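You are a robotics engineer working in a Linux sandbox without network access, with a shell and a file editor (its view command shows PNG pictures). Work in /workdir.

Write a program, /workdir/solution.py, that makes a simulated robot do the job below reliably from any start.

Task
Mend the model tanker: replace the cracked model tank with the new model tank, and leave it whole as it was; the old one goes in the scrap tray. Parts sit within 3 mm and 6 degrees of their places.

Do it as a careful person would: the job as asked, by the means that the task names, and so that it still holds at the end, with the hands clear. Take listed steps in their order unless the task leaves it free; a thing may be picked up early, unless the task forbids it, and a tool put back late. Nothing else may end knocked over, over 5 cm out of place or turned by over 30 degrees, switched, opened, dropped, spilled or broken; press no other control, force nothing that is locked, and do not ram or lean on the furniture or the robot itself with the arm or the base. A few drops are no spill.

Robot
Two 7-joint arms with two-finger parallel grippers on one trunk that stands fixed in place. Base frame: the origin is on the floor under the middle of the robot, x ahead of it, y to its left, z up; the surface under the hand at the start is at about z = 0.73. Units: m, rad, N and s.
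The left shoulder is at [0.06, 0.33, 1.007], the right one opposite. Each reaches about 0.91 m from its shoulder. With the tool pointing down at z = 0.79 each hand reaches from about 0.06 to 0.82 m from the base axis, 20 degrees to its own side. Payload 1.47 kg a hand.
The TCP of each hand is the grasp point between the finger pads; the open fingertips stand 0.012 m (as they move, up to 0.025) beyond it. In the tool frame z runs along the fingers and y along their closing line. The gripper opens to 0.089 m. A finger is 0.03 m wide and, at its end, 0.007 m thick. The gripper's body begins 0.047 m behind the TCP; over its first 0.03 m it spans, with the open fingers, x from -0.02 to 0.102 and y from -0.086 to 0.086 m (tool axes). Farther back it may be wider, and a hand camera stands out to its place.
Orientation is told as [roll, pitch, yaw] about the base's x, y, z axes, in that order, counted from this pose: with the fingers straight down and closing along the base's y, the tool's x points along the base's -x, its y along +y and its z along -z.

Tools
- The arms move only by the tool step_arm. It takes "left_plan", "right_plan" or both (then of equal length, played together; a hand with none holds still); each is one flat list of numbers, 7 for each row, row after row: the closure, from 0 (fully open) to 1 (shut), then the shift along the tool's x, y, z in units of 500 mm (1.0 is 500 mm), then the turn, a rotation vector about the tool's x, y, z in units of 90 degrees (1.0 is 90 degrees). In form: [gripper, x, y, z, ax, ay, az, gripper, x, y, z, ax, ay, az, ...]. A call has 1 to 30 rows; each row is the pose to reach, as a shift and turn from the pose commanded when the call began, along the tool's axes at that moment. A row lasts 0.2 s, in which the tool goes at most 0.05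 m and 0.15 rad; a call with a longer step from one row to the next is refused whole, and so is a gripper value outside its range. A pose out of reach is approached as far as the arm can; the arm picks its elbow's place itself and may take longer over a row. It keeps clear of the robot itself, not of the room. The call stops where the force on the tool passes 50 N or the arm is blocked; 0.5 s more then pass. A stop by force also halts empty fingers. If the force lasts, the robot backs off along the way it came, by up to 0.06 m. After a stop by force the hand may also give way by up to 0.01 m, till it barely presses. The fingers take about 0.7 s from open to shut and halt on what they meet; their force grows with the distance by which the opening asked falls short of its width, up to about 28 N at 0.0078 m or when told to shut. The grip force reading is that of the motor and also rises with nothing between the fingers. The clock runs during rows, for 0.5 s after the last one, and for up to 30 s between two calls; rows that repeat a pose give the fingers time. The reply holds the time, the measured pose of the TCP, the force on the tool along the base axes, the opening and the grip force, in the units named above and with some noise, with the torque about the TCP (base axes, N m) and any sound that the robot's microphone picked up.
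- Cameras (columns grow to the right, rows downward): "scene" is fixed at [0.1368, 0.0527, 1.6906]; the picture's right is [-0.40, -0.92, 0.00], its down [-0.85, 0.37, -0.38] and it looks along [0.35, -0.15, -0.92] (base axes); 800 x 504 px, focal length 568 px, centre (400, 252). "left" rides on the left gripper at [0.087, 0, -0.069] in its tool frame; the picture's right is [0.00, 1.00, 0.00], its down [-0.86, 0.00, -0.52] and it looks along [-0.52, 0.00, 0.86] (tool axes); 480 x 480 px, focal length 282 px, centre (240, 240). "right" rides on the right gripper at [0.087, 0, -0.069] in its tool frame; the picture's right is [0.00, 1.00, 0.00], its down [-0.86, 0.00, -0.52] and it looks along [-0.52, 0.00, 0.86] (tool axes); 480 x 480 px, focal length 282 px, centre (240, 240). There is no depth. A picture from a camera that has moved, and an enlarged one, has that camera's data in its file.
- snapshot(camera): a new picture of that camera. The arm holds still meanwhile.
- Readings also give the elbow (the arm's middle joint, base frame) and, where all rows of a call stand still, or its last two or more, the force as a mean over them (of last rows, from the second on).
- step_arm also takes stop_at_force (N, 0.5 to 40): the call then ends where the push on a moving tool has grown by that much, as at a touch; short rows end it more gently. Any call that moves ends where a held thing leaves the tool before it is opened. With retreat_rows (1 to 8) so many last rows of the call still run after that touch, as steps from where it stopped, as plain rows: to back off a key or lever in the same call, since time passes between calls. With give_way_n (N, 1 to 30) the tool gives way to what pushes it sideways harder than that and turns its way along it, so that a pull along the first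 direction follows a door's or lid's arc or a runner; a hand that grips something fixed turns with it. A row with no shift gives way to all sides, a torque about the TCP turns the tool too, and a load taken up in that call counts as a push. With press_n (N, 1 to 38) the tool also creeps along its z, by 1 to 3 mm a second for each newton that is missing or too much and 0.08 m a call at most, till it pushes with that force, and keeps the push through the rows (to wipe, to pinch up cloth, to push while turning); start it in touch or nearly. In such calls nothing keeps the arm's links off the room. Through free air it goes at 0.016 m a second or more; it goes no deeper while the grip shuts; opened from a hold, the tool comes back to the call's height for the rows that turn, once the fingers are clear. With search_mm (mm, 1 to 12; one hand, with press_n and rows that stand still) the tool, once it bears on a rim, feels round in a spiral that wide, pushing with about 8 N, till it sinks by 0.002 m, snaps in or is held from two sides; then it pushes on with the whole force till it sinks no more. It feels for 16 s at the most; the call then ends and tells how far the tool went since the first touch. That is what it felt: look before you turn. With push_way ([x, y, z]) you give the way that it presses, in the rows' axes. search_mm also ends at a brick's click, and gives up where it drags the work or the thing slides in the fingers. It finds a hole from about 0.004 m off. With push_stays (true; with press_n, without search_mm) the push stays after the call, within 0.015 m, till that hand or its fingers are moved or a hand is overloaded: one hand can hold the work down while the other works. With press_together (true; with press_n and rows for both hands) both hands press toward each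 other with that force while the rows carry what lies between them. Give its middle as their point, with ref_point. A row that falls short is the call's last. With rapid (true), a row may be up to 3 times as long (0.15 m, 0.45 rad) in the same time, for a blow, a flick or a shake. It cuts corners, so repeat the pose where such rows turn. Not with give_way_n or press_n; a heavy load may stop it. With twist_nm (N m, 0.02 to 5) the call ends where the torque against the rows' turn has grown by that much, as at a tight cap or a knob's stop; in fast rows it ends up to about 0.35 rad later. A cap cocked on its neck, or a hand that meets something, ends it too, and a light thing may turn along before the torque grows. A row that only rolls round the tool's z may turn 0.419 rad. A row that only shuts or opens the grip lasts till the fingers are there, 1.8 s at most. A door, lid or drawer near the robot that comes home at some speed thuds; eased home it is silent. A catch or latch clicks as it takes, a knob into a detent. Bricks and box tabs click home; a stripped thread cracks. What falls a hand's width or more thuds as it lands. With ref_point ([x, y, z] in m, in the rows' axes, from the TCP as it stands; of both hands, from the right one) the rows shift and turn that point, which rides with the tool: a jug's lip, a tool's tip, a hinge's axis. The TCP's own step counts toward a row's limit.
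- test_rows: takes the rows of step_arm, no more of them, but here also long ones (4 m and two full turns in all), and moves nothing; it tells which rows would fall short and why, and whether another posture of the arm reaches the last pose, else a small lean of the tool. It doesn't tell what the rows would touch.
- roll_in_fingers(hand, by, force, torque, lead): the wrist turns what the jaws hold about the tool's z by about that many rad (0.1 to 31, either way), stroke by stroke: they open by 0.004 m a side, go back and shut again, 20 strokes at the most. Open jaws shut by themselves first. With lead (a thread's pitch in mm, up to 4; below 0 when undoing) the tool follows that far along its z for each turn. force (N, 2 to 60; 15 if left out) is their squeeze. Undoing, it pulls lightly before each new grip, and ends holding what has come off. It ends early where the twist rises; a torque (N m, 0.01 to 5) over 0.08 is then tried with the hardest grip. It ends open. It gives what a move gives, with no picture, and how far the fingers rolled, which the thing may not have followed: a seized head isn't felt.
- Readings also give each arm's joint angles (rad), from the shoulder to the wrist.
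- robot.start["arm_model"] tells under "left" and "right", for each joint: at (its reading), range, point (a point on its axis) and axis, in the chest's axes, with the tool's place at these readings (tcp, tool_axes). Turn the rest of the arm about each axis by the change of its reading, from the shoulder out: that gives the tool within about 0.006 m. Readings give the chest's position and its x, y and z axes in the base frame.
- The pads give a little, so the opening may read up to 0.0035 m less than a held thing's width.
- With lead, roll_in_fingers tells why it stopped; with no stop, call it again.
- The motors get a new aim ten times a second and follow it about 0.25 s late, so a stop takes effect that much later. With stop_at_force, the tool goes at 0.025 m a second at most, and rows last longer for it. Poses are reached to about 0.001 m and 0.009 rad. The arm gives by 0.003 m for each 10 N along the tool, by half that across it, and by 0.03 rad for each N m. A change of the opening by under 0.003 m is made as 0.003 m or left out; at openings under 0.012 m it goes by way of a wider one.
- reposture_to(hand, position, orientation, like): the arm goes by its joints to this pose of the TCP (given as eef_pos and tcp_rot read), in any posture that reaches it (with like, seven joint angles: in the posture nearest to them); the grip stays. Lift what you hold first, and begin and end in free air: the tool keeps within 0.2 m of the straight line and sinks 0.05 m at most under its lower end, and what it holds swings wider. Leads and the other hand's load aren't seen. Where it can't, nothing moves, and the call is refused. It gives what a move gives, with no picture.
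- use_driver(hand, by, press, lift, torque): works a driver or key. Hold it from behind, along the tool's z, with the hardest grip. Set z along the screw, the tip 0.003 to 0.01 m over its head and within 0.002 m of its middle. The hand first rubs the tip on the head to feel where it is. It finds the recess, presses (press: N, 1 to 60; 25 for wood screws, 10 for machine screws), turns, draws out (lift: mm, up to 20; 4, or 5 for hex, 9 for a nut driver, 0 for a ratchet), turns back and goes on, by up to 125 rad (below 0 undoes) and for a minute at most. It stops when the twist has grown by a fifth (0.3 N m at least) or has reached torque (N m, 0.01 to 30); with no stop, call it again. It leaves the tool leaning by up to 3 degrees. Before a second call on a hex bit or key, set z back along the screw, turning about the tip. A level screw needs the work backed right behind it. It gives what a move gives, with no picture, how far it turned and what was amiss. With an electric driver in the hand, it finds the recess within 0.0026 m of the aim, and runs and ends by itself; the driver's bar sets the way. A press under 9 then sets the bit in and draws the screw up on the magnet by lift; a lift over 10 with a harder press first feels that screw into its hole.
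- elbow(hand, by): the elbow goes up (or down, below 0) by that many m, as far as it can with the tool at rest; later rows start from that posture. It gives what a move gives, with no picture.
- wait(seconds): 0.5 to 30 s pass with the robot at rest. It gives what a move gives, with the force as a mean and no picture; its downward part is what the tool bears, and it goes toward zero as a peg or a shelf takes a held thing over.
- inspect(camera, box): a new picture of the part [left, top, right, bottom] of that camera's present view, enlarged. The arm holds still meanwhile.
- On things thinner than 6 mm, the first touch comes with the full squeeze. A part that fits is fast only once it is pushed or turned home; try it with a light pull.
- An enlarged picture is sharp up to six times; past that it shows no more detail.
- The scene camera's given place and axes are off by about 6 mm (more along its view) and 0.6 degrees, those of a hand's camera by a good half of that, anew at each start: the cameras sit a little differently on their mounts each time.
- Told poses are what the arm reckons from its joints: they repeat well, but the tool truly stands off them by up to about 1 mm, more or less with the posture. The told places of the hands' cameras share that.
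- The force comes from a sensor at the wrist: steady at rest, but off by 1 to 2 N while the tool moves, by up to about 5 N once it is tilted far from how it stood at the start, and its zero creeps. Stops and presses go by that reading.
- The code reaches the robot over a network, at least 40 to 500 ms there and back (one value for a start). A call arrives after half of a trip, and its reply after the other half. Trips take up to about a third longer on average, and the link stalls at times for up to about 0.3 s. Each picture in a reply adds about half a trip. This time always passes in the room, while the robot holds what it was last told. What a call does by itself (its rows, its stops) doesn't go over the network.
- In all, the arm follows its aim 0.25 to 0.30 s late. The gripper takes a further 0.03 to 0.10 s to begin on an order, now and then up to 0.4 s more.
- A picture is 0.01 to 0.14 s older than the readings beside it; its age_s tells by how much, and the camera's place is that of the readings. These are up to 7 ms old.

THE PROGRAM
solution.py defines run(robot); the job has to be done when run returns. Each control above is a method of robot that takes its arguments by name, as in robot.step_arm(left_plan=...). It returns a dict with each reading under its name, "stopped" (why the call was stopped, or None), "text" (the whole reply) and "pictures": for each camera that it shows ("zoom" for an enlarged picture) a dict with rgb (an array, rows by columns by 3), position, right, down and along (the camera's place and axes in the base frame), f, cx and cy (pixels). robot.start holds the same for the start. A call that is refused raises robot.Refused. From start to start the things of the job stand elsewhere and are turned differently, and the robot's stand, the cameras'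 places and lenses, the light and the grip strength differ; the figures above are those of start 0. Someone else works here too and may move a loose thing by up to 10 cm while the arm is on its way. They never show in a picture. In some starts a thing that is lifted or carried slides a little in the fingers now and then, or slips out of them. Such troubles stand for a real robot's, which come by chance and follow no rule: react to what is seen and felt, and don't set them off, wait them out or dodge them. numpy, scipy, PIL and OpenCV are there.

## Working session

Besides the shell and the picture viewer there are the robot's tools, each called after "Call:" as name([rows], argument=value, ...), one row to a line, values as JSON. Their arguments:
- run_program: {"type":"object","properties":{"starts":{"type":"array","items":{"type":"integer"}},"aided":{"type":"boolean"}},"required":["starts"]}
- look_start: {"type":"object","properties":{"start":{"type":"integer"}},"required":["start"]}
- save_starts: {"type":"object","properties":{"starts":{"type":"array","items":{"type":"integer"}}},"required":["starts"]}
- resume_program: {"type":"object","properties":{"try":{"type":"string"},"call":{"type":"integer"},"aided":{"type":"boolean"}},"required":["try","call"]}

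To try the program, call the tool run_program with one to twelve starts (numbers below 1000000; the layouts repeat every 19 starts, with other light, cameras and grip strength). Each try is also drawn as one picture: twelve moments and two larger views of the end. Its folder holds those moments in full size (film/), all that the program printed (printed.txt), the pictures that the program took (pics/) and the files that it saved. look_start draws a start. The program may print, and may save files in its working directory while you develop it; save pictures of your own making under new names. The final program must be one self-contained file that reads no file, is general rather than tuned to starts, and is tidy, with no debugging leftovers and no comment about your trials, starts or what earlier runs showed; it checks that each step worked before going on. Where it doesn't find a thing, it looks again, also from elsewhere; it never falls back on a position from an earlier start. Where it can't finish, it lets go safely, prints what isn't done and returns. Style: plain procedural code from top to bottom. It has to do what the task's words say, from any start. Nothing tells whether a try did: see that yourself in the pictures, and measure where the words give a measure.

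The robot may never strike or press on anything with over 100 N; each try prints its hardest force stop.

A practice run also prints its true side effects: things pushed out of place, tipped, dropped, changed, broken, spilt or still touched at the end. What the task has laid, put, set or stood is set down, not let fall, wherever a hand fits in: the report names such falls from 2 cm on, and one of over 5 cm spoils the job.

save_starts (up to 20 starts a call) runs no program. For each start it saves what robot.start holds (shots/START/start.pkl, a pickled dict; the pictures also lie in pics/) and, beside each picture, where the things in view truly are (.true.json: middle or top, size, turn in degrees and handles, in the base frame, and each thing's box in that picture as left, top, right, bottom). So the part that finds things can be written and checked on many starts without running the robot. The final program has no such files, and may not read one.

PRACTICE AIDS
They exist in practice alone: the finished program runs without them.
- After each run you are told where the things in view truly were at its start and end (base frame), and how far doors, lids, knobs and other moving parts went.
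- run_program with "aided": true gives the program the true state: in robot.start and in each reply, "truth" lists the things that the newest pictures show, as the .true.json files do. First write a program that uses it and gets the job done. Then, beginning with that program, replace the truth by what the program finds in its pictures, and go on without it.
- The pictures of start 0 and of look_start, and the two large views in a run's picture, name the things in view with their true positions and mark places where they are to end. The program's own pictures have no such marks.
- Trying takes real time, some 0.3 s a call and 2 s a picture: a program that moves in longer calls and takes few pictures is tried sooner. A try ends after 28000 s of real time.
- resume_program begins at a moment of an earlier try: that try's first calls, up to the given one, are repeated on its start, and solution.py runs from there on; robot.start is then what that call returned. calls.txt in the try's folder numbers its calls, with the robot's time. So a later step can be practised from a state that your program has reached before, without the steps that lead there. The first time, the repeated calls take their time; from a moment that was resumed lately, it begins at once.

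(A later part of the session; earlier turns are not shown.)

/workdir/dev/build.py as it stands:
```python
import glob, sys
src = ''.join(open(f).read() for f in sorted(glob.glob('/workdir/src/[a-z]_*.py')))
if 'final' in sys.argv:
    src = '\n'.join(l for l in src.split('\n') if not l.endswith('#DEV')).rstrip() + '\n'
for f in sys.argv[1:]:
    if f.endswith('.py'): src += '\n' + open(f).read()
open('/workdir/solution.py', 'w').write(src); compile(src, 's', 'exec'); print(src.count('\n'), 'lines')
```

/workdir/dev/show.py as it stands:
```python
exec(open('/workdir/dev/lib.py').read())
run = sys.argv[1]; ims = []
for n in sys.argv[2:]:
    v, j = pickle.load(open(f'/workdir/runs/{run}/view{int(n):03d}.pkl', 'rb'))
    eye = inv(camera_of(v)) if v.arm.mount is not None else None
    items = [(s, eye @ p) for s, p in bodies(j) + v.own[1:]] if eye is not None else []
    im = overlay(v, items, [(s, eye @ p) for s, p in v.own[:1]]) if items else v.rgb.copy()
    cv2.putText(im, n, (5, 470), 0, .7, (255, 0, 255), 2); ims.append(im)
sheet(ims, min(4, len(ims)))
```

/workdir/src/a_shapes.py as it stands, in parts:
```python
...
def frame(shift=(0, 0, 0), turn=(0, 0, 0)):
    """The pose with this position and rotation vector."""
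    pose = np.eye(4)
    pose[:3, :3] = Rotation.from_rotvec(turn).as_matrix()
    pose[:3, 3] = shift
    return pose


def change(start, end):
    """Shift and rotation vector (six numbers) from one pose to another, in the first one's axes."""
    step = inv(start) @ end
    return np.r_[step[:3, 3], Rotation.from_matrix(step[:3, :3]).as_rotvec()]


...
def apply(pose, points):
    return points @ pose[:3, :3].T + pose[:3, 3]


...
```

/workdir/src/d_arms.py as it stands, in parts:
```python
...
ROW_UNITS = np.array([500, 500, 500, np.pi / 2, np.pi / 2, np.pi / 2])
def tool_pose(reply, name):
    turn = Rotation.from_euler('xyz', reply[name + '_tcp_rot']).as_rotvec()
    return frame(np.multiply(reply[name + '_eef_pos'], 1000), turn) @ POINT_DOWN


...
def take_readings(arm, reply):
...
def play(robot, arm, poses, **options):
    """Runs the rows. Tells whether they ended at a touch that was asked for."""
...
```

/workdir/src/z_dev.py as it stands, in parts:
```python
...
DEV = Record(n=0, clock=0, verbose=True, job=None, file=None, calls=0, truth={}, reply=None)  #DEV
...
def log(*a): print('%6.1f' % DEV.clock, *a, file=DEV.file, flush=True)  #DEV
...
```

View /workdir/v/a.png

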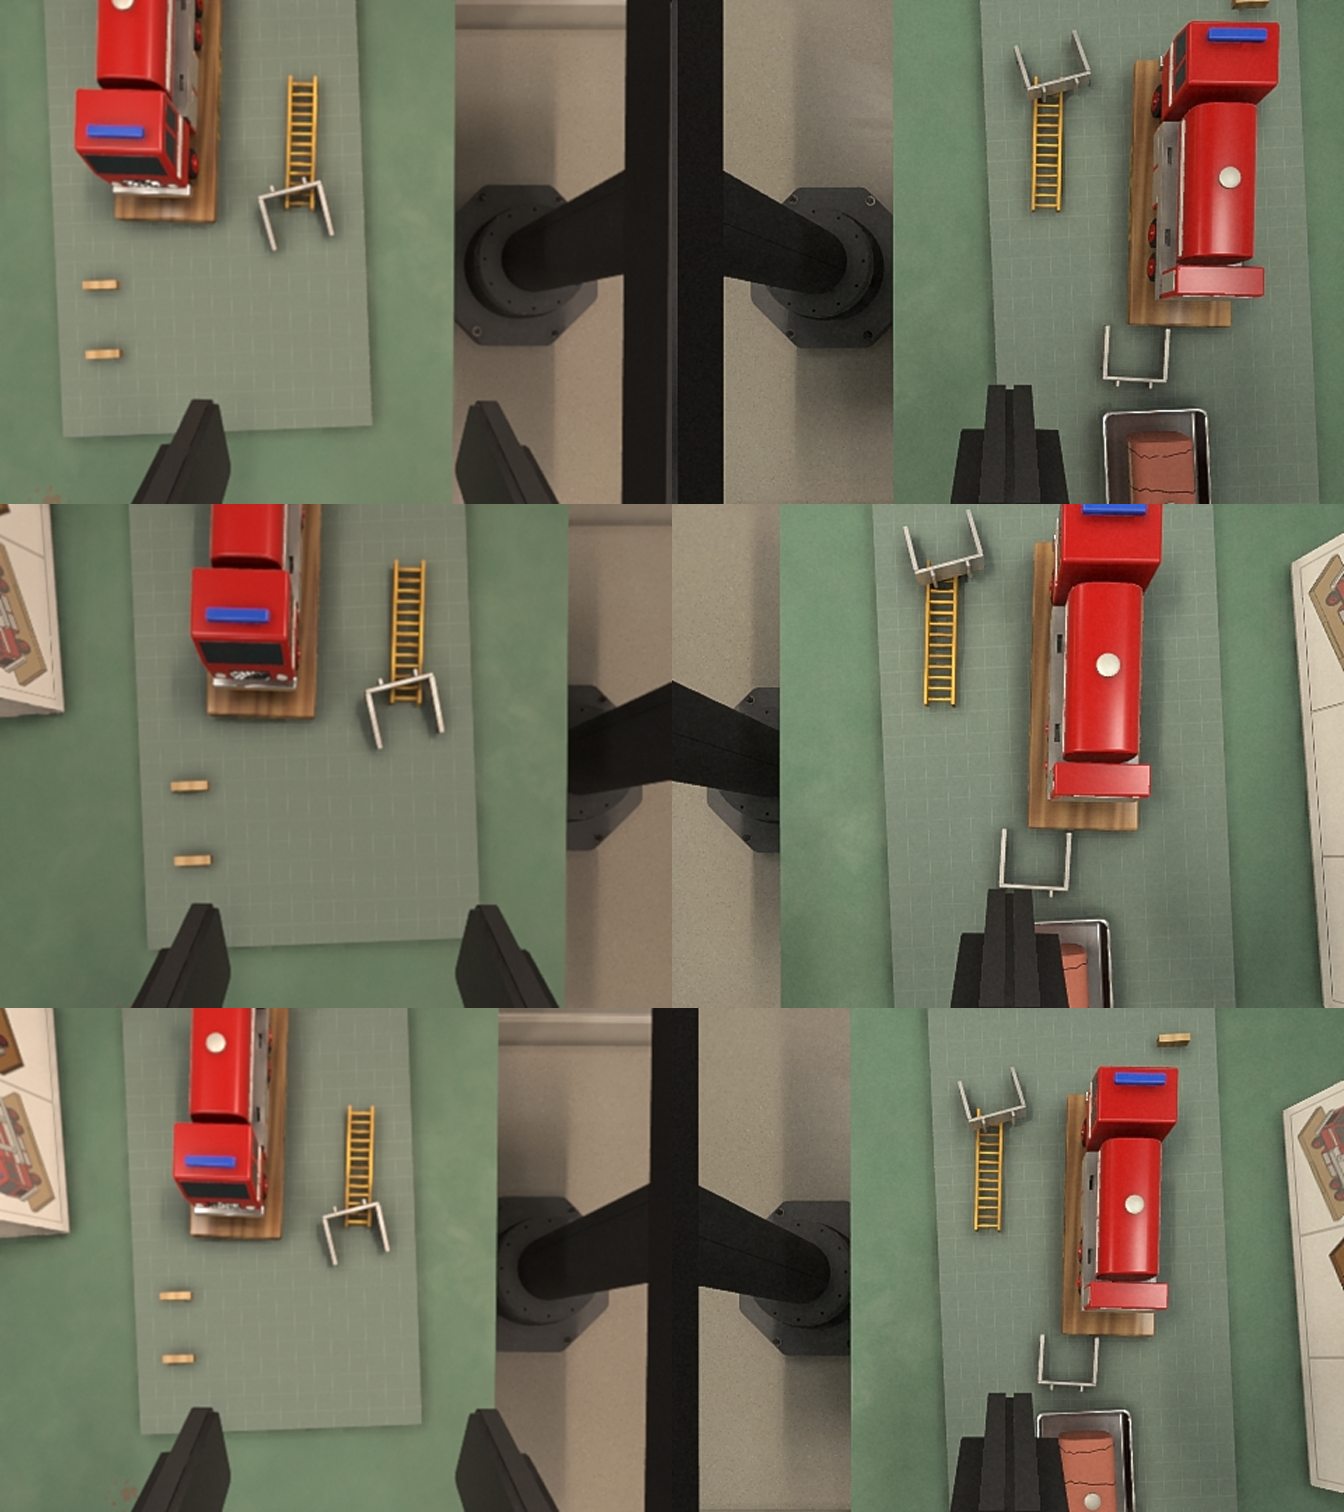

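```bash
cd /workdir; head -32 runs/018_start6/log.txt | grep -E "judge|locate|calib" | cut -c1-170; grep -B14 -A3 "TROUBLE stopped" runs/018_start6/log.txt | cut -c1-170; grep -B3 -A3 "locate chassis 0.09" runs/018_start15/log.txt | cut -c1-170; python dev/show.py 018_start6 2 3 4 5
```

```text
   5.2 calibrate left [-0.16 -0.84 -2.56 -0.07  0.31  0.05] 0.99
  10.9 calibrate right [-1.91 -3.49 -3.24  0.05 -0.34  0.09] 0.98
  10.9    judge chassis 0.38 0.57 at [ 678.1  -13.9  740.2 -114.4    0. ] moved [-2.71  5.51  1.22 -0.01  0.    0.59]
  10.9    judge chassis 0.30 0.38 at [ 667.4   -3.8  739.1 -125.4    0. ] moved [-6.06  4.83  0.06 -0.01 -0.02 -0.44]
  10.9 locate chassis 0.25 [ 678.1  -13.9  740.2 -114.4    0. ] ERR [-8.4  2.5  1.6] yaw -6.4 tilt 0
  10.9 locate scrap tray 0.00 None 
  10.9    judge new tank 0.72 0.84 at [722.5 214.3 739.1 160.6   0. ] moved [-6.02 -2.56  0.12 -0.   -0.    0.63]
  10.9    judge new tank 0.33 0.46 at [675.6 231.3 738.8 -19.8   0. ] moved [-4.62 -0.27 -0.23  0.   -0.    0.2 ]
  10.9    judge new tank 0.39 0.64 at [700.  222.4 738.9 -19.4   0. ] moved [-0.1   0.41 -0.11  0.   -0.    0.56]
  10.9    judge new tank 0.30 0.41 at [664.2 235.2 738.9 -19.7   0. ] moved [-0.19  1.16 -0.06  0.   -0.    0.32]
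  10.9 locate new tank 0.63 [722.5 214.3 739.1 160.6   0. ] ERR [ 0.5 -1.7 -0.2] yaw -0.4 tilt 2
  15.2    judge chassis 0.53 0.76 at [ 689.1  -19.3  739.4 -108.3    0. ] moved [-0.51  5.28  0.38 -0.   -0.04  1.74]
  15.2    judge chassis 0.29 0.50 at [ 676.   -11.3  739.5 -116.5    0. ] moved [-2.86  7.61  0.54  0.    0.01  3.45]
  15.2 locate chassis 0.43 [ 689.1  -19.3  739.4 -108.3    0. ] ERR [ 0.8 -2.2  0.8] yaw -0.3 tilt 0
  15.2    judge scrap tray 0.98 0.98 at [ 637.9 -249.9  740.2   90.7    0. ] moved [ 0.08 -1.9   1.1  -0.02 -0.    0.67]
  15.2    judge scrap tray 0.62 0.88 at [ 637.5 -240.   738.4  -89.     0. ] moved [ 6.03  1.46 -0.7  -0.02 -0.    1.04]
  15.2    judge scrap tray 0.34 0.77 at [ 626.1 -256.9  738.7   72.     0. ] moved [ 4.16  3.52 -0.35 -0.    0.    2.05]
  15.2    judge scrap tray 0.66 0.67 at [ 637.7 -216.2  739.8  -89.5    0. ] moved [-1.76  1.67  0.74  0.02 -0.    0.47]
  15.2 locate scrap tray 0.94 [ 637.9 -249.9  740.2   90.7    0. ] ERR [-0.1  3.1  0.4] yaw -0.3 tilt 0
 368.7 touch True dz 1.7 F [-0.6, -0.7, 0.8]
 369.8       c200 right [702.6  25.3 865.8] off [-0.1  0.3  2.8] F [-0.5, -0.9, 3.4] open 0.0 elb -0.19  
 370.9       c201 right [703.   25.3 865.6] off [0.4 0.3 5.6] F [-0.7, -0.8, 6.1] open 0.0 elb -0.19  
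 371.9       c202 right [703.2  25.9 865.3] off [0.7 0.9 8.3] F [-0.6, -0.9, 9.2] open 0.0 elb -0.19  
 373.0       c203 right [703.5  25.9 865.2] off [ 1.1  0.9 11.2] F [-0.5, -1.1, 11.0] open 0.0 elb -0.19  
 374.1       c204 right [703.7  26.9 865.2] off [ 1.3  2.  14.2] F [-0.4, -0.7, 13.5] open 0.0 elb -0.19  
 375.2       c205 right [704.1  27.4 865.1] off [ 1.7  2.4 17.1] F [-1.8, -0.4, 17.1] open 0.0 elb -0.1901  
 376.3       c206 right [703.9  28.3 864.7] off [ 2.   3.2 19.7] F [-1.0, 0.0, 19.2] open 0.0 elb -0.189  
 377.4       c207 right [704.2  30.4 864.7] off [ 2.5  5.  22.7] F [-2.2, 1.2, 22.6] open 0.0 elb -0.1888  
 378.5       c208 right [704.1  31.  864.3] off [ 3.   5.  25.3] F [-1.1, 1.3, 23.8] open 0.0 elb -0.1889  
 379.6       c209 right [704.2  31.5 864.3] off [ 3.3  4.8 28.3] F [-2.7, 0.0, 27.5] open 0.0 elb -0.188  
 380.7       c210 right [704.1  31.5 864.3] off [ 3.9  4.5 31.3] F [-2.8, -0.1, 30.4] open 0.0 elb -0.188  
 381.8       c211 right [704.   31.5 864.2] off [ 4.6  4.3 34.2] F [-3.1, -1.2, 33.7] open 0.0 elb -0.1881  
 383.4       c212 right [704.3  31.9 865.9] off [ 5.7  4.8 38.9] F [-0.7, -0.9, 3.2] open 0.0 elb -0.1881  stopped in row 2 (right hand): the arm was blocked
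 383.4 TROUBLE stopped in row 2 (right hand): the arm was blocked; the commanded pose is now the measured one
 383.4 ==== front strap True
 383.4 plan front strap 5.1 right tilt 0.40 cam 1.0 to [ 699.7   16.3  784.5 -108.1    0.1] chassis stretch [593, 593]
 389.0       c213 right [680.8   4.7 888.5] off [ 0.3 -1.4 -3. ] F [-0.2, -0.8, -0.3] open 80.0 elb -0.1961  
 291.5    judge chassis 0.12 0.31 at [633.6 -69.8 739.1 -53.7   0. ] moved [-1.52 -1.87  0.13 -0.    0.02  1.28]
 291.5    judge chassis 0.14 0.38 at [660.4 -54.8 738.2 -41.3   0. ] moved [-4.86  0.15 -0.76  0.01 -0.02 -1.35]
 291.5    judge chassis 0.12 0.42 at [608.3 -79.5 739.5 -77.3   0. ] moved [-3.34 -2.89  0.55  0.01 -0.   -2.31]
 291.5 locate chassis 0.09 [593.3 -86.6 739.5 -95.2   0. ] ERR [  2.9 -70.7   0.9] yaw 7.8 tilt 0
 294.9       c161 left [581.5 -43.8 913.2] off [-0.2  0.2 -0.7] F [0.1, 0.1, -0.3] open 62.3 elb 0.2631  
 294.9 view 34 c162
 294.9 hold rear strap [0.87] [-0.13 -0.04  0.08 -0.01 -0.03  0.  ]
```

View /workdir/v/a.png

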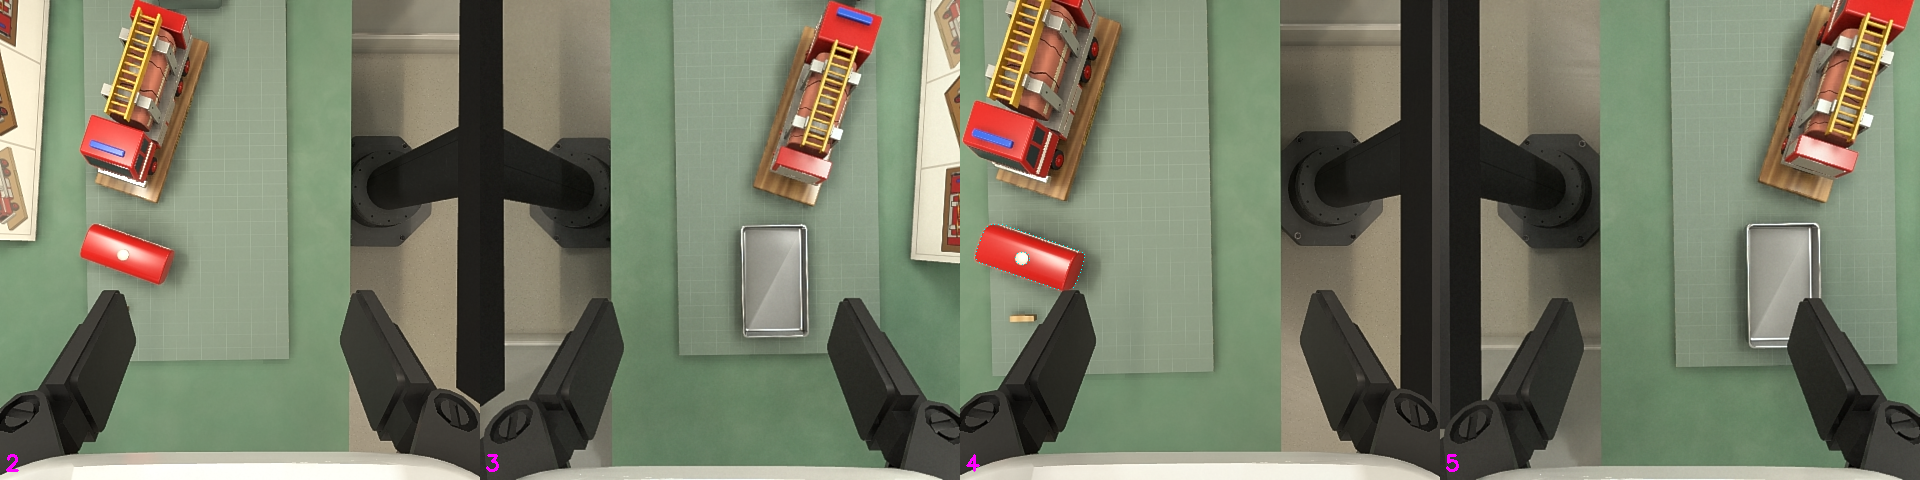

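```bash
cd /workdir; cat > dev/x4.py <<'E'
def bare_arm(robot, name):
    rep = robot.wait(seconds=0.5); p = tool_pose(rep, name)
    return Record(name=name, side=1 if name == 'left' else -1, shoulder=np.array([60, 330 if name == 'left' else -330, 1007.]), on=None, pose=p, aim=p, opening=rep[name + '_opening'] * 1000, asked=0, holds=None, heard=[], resting=False, force=np.array(rep[name + '_wrist_force']))
def run(robot):
    DEV.file = open('log.txt', 'w'); a = bare_arm(robot, 'right'); T0 = a.aim; zero = np.array([-0.6, -0.7, 0])
    tip = np.array([0, 0, 24.3])
    def rep(l): print(l, 'tip', apply(a.pose, tip) - apply(T0, tip), 'aim', a.aim[:3, 3] - T0[:3, 3], 'F', a.force, a.heard)
    for i in range(14):
        load = a.force - zero; drift = apply(a.pose, tip) - apply(T0, tip)
        if load[2] > 29: break
        play(robot, a, [frame(np.r_[np.clip(0.3 * load[:2] - drift[:2], -1.5, 1.5), -3]) @ a.aim] * 2); rep(i)
    for n in (33, 38, 38):
        r = robot.step_arm(right_plan=[1, 0, 0, 0, 0, 0, 0] * 5, press_n=n, push_way=(-a.aim[2, :3]).tolist()); A = a.aim; take_readings(a, r); a.aim = A; rep(('press', n, r['stopped']))
    print(r['text'])
    for i in range(6):
        r = robot.step_arm(right_plan=np.r_[1, change(a.aim, frame(-(A[:3, 3] - T0[:3, 3]) / 3) @ a.aim) / ROW_UNITS].tolist()); take_readings(a, r); a.aim = A; rep(('up', r['stopped']))
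E
python dev/build.py dev/x4.py; python - <<'E'
import cv2
a = [cv2.resize(cv2.imread(f'/workdir/runs/018_start6/map{i}.png'), None, fx=1.5, fy=1.5) for i in (1, 2)]
cv2.imwrite('/workdir/v/b.png', cv2.hconcat(a))
E
```

```text
1299 lines
```

Call:
resume_program(try="018_start6", call=199, aided=true)

```text
start 6: the program ran to its end; ended at 392 s after 21 calls; force stops 0; side effects: none; picture: runs/019_start6/film.png
truly, at the start (base frame, m): model tanker chassis middle [0.694, 0.0, 0.79], turned -108.0 degrees; new model tank middle [0.722, 0.216, 0.766], turned -19.0 degrees; tanker ladder middle [0.688, -0.017, 0.842], turned -108.0 degrees; model tank strap middle [0.7, 0.017, 0.814], turned -108.0 degrees; model tank strap middle [0.677, -0.052, 0.814], turned -108.0 degrees; cracked model tank middle [0.688, -0.017, 0.81], turned -108.0 degrees; scrap tin top [0.638, -0.253, 0.743], turned -89.0 degrees; scrap tray middle [0.638, -0.253, 0.751], turned -89.0 degrees; tanker project board middle [0.644, 0.007, 0.739], turned -89.0 degrees
truly, at the end (base frame, m): model tanker chassis middle [0.693, -0.002, 0.79], turned -108.0 degrees; new model tank middle [0.688, -0.019, 0.81], turned 72.0 degrees; tanker ladder middle [0.584, 0.069, 0.744], turned -108.0 degrees; model tank strap middle [0.699, 0.015, 0.814], turned -108.0 degrees; model tank strap middle [0.559, -0.074, 0.769], turned 162.0 degrees; cracked model tank middle [0.638, -0.25, 0.769], turned 91.0 degrees; tanker project board middle [0.644, 0.007, 0.739], turned -89.0 degrees; tanker leaflet middle [0.968, -0.018, 0.863], turned -93.0 degrees; scrap tray middle [0.638, -0.253, 0.751], turned -89.0 degrees
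[-0.6 -0.9  3.2] []
1 tip [ 0.04 -0.14 -0.48] aim [-0.27 -0.79 -6.  ] F [-0.2 -0.7  5.6] []
2 tip [ 0.69  0.16 -0.77] aim [-0.19 -0.65 -9.  ] F [-0.7 -0.8  8.6] []
3 tip [ 0.9   0.58 -0.86] aim [ -0.91  -0.84 -12.  ] F [-0.5 -0.8 11.5] []
4 tip [ 1.09  0.62 -0.95] aim [ -1.77  -1.45 -15.  ] F [-0.9 -0.9 14.5] []
5 tip [ 0.54  0.46 -0.84] aim [ -2.95  -2.13 -18.  ] F [-0.3 -0.5 17.9] []
6 tip [ 0.49 -0.76 -1.14] aim [ -3.4   -2.53 -21.  ] F [-0.4 -0.6 19.6] []
7 tip [ 0.88  0.91 -1.01] aim [ -3.83  -1.75 -24.  ] F [-0.1 -0.5 22.2] []
8 tip [ 0.33  0.7  -2.01] aim [ -4.56  -2.6  -27.  ] F [-1.5 -1.7 25. ] ['snap']
9 tip [-0.44  0.11 -1.91] aim [ -5.16  -3.6  -30.  ] F [-2.5 -0.7 27.8] ['snap']
10 tip [-0.44  0.11 -1.91] aim [ -5.29  -3.71 -33.  ] F [-4.3 -1.9 31.2] ['snap']
('press', 33, None) tip [-0.4   0.1  -1.91] aim [ -5.29  -3.71 -33.  ] F [-5.6 -2.7 33.5] ['snap']
('press', 38, None) tip [-0.3   0.2  -1.91] aim [ -5.29  -3.71 -33.  ] F [-8.3 -4.1 38.2] ['snap']
('press', 38, None) tip [-0.29  0.2  -1.91] aim [ -5.29  -3.71 -33.  ] F [-8.1 -4.  38.3] ['snap']
clock: 386.9
left_eef_pos: [0.3277, 0.3995, 1.0568]
left_tcp_rot: [0.004, -0.004, -3.138]
left_wrist_force: [0.2, 0.2, -0.1]
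left_mean force: [-0.06, -0.01, -0.19]
left_ft_torque: [-0.04, 0.02, 0.0]
left_opening: 0.0716
left_grip_force: 0.0
left_joint angles: [0.209, -0.74, -0.318, 2.372, -0.209, 1.491, -0.007]
left_elbow: [-0.0939, 0.3791, 1.2571]
right_eef_pos: [0.7017, 0.0247, 0.8641]
right_tcp_rot: [0.033, 0.209, -1.881]
right_wrist_force: [-8.1, -4.0, 38.3]
right_mean force: [-8.27, -3.99, 38.23]
right_ft_torque: [-0.35, 0.28, -0.07]
right_opening: 0.0
right_grip_force: 22.3
right_joint angles: [0.593, 0.963, -0.244, 0.958, 0.368, 1.087, -0.937]
right_elbow: [0.2909, -0.19, 1.133]
right joints allow a turn about the tool's z of: [4.189, -2.269]
chest position: [-0.001, -0.0002, 1.0071]
chest axes: [[1.0, 0.0, 0.0011], [0.0, 1.0, 0.0001], [-0.0011, -0.0001, 1.0]]
('up', None) tip [-0.29  0.24 -1.94] aim [ -5.29  -3.71 -33.  ] F [-5.1 -2.9 26.9] ['snap']
('up', None) tip [-0.05  0.16 -1.76] aim [ -5.29  -3.71 -33.  ] F [-3.3 -2.6 15.7] ['snap']
('up', None) tip [-0.14  0.23 -1.49] aim [ -5.29  -3.71 -33.  ] F [-2.  -2.2  5.1] ['snap']
('up', None) tip [1.1 1.7 5.3] aim [ -5.29  -3.71 -33.  ] F [-0.4 -0.9 -0.1] ['snap']
('up', None) tip [ 3.4  2.4 16.3] aim [ -5.29  -3.71 -33.  ] F [-0.2 -1.   0.1] ['snap']
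('up', None) tip [ 5.2  3.7 27.2] aim [ -5.29  -3.71 -33.  ] F [-0.5 -0.6 -0.3] ['snap']
```

View /workdir/v/b.png

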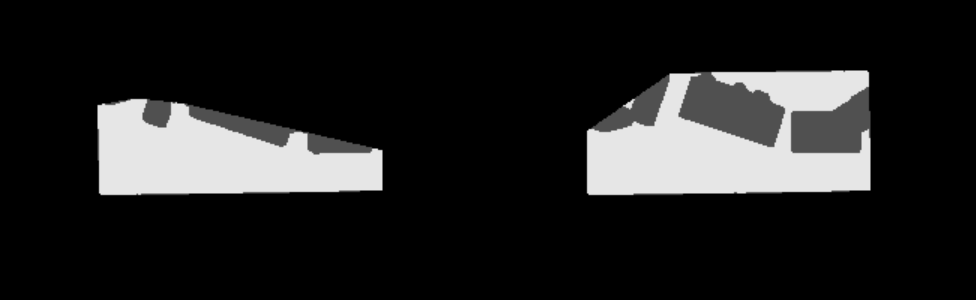

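```bash
cd /workdir; grep -B14 -A14 "locate chassis 0.09" runs/018_start15/log.txt | cut -c1-150 | grep -v "^.*c1[0-9][0-9] left.*open 80"; python dev/show.py 018_start15 32 33 34 35; python - <<'E'
import glob, re
for f in sorted(glob.glob('/workdir/runs/01[78]*/log.txt')):
    n = 0; ev = []
    for l in open(f):
        if '====' in l: n = 0
        if ' hold ' in l:
            n += 1; v = [float(x) for x in l.split('[')[2].strip(']\n').split()]
            if abs(v[2]) > 1.9: ev.append('%s#%d:%.0f' % (l.split()[2][:3], n, v[2]))
    if ev: print(f.split('/')[3], *ev)
E
```

```text
 285.0 view 32 c156
 285.0 hold rear strap [0.77] [-0.12  0.01 -0.06 -0.   -0.06 -0.  ]
 285.0    judge chassis 0.81 0.90 at [ 588.5  -15.9  738.6 -103.5    0.1] moved [ 0.47 -0.06 -0.45  0.05 -0.06 -0.06]
 285.0 locate chassis 0.77 [ 588.5  -15.9  738.6 -103.5    0.1] ERR [ 0.6 -0.3 -0. ] yaw -0.5 tilt 0
 287.4       c157 left [579.9 -52.2 890.2] off [ 0.1 -0.5  0.4] F [0.2, -0.2, 0.1] open 62.3 elb 0.229  
 290.1       c158 left [579.7 -51.9 844. ] off [-0.1 -0.2 -0.3] F [-0.1, 0.0, 0.0] open 62.3 elb 0.225  
 291.5       c159 left [581.4 -44.4 843.8] off [-0.3 -0.5 -0.1] F [-0.2, 0.1, 0.1] open 62.3 elb 0.2612  
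 291.5 view 33 c160
 291.5 hold rear strap [0.67] [ 0.39  0.02  0.07 -0.02 -0.35  0.01]
 291.5    judge chassis 0.00 0.50 at [ 588.5  -15.9  738.9 -103.5    0. ] moved [ 0.  0.  0. -0.  0. -0.]
 291.5    judge chassis 0.20 0.39 at [593.3 -86.6 739.5 -95.2   0. ] moved [-3.45  0.96  0.54  0.01 -0.   -0.17]
 291.5    judge chassis 0.12 0.31 at [633.6 -69.8 739.1 -53.7   0. ] moved [-1.52 -1.87  0.13 -0.    0.02  1.28]
 291.5    judge chassis 0.14 0.38 at [660.4 -54.8 738.2 -41.3   0. ] moved [-4.86  0.15 -0.76  0.01 -0.02 -1.35]
 291.5    judge chassis 0.12 0.42 at [608.3 -79.5 739.5 -77.3   0. ] moved [-3.34 -2.89  0.55  0.01 -0.   -2.31]
 291.5 locate chassis 0.09 [593.3 -86.6 739.5 -95.2   0. ] ERR [  2.9 -70.7   0.9] yaw 7.8 tilt 0
 294.9       c161 left [581.5 -43.8 913.2] off [-0.2  0.2 -0.7] F [0.1, 0.1, -0.3] open 62.3 elb 0.2631  
 294.9 view 34 c162
 294.9 hold rear strap [0.87] [-0.13 -0.04  0.08 -0.01 -0.03  0.  ]
 294.9    judge chassis 0.93 0.95 at [ 588.3  -16.8  738.4 -103.4    0. ] moved [ 0.92  0.09 -0.53  0.04 -0.01  0.04]
 294.9 locate chassis 0.91 [ 588.3  -16.8  738.4 -103.4    0. ] ERR [ 0.5 -1.3 -0.2] yaw -0.4 tilt 0
 301.8       c163 left [582.1 -45.1 866.9] off [ 0.5 -0.5 -0. ] F [0.0, 0.0, 0.0] open 62.3 elb 0.2591  
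 305.0       c164 left [581.8 -45.  842.3] off [ 0.2 -0.   0.8] F [-0.1, 0.5, 1.7] open 62.3 elb 0.2568  
 306.1       c165 left [581.7 -44.8 842.3] off [0.1 0.2 5.1] F [0.0, 0.3, 0.7] open 62.3 elb 0.2561  stopped in row 3 (left hand): touch
 306.1 enter (-1, -1) (0, 0) depth 8.8 at [ 0.85  0.15  4.99  0.08 -0.06 -0.2 ] F [0.0, 0.3, 0.7]
 307.6       c166 left [582.2 -42.7 842.2] off [-0.2 -1.1 -0.1] F [-0.7, -0.9, 0.3] open 62.3 elb 0.2578  
 307.6    side F [-0.7, -0.9, 0.3]
 309.6       c167 left [580.3 -52.4 841.6] off [ 0.3 -0.8  0.5] F [-1.1, -0.8, 0.2] open 62.3 elb 0.2229  
 309.6    upright F [-1.1, -0.8, 0.2]
 311.8       c168 left [580.2 -52.4 838.3] off [ 0.3 -0.4  8.3] F [0.0, -0.4, 0.3] open 62.3 elb 0.222  stopped in row 8 (left hand): touch
017_start3 fro#2:-5 cra#2:5
017_start7 rea#2:-3 lad#1:-3
018_start10 rea#2:-3 fro#1:-6
018_start15 fro#2:-2 rea#5:-4
018_start17 new#3:3 fro#2:-3
018_start19 lad#1:-5 rea#2:-7 new#2:5 rea#2:-5
018_start7 rea#2:13 fro#1:-5 fro#2:-7
018_start8 rea#2:-3
018_start9 lad#2:-2 new#2:3 fro#3:-4
```

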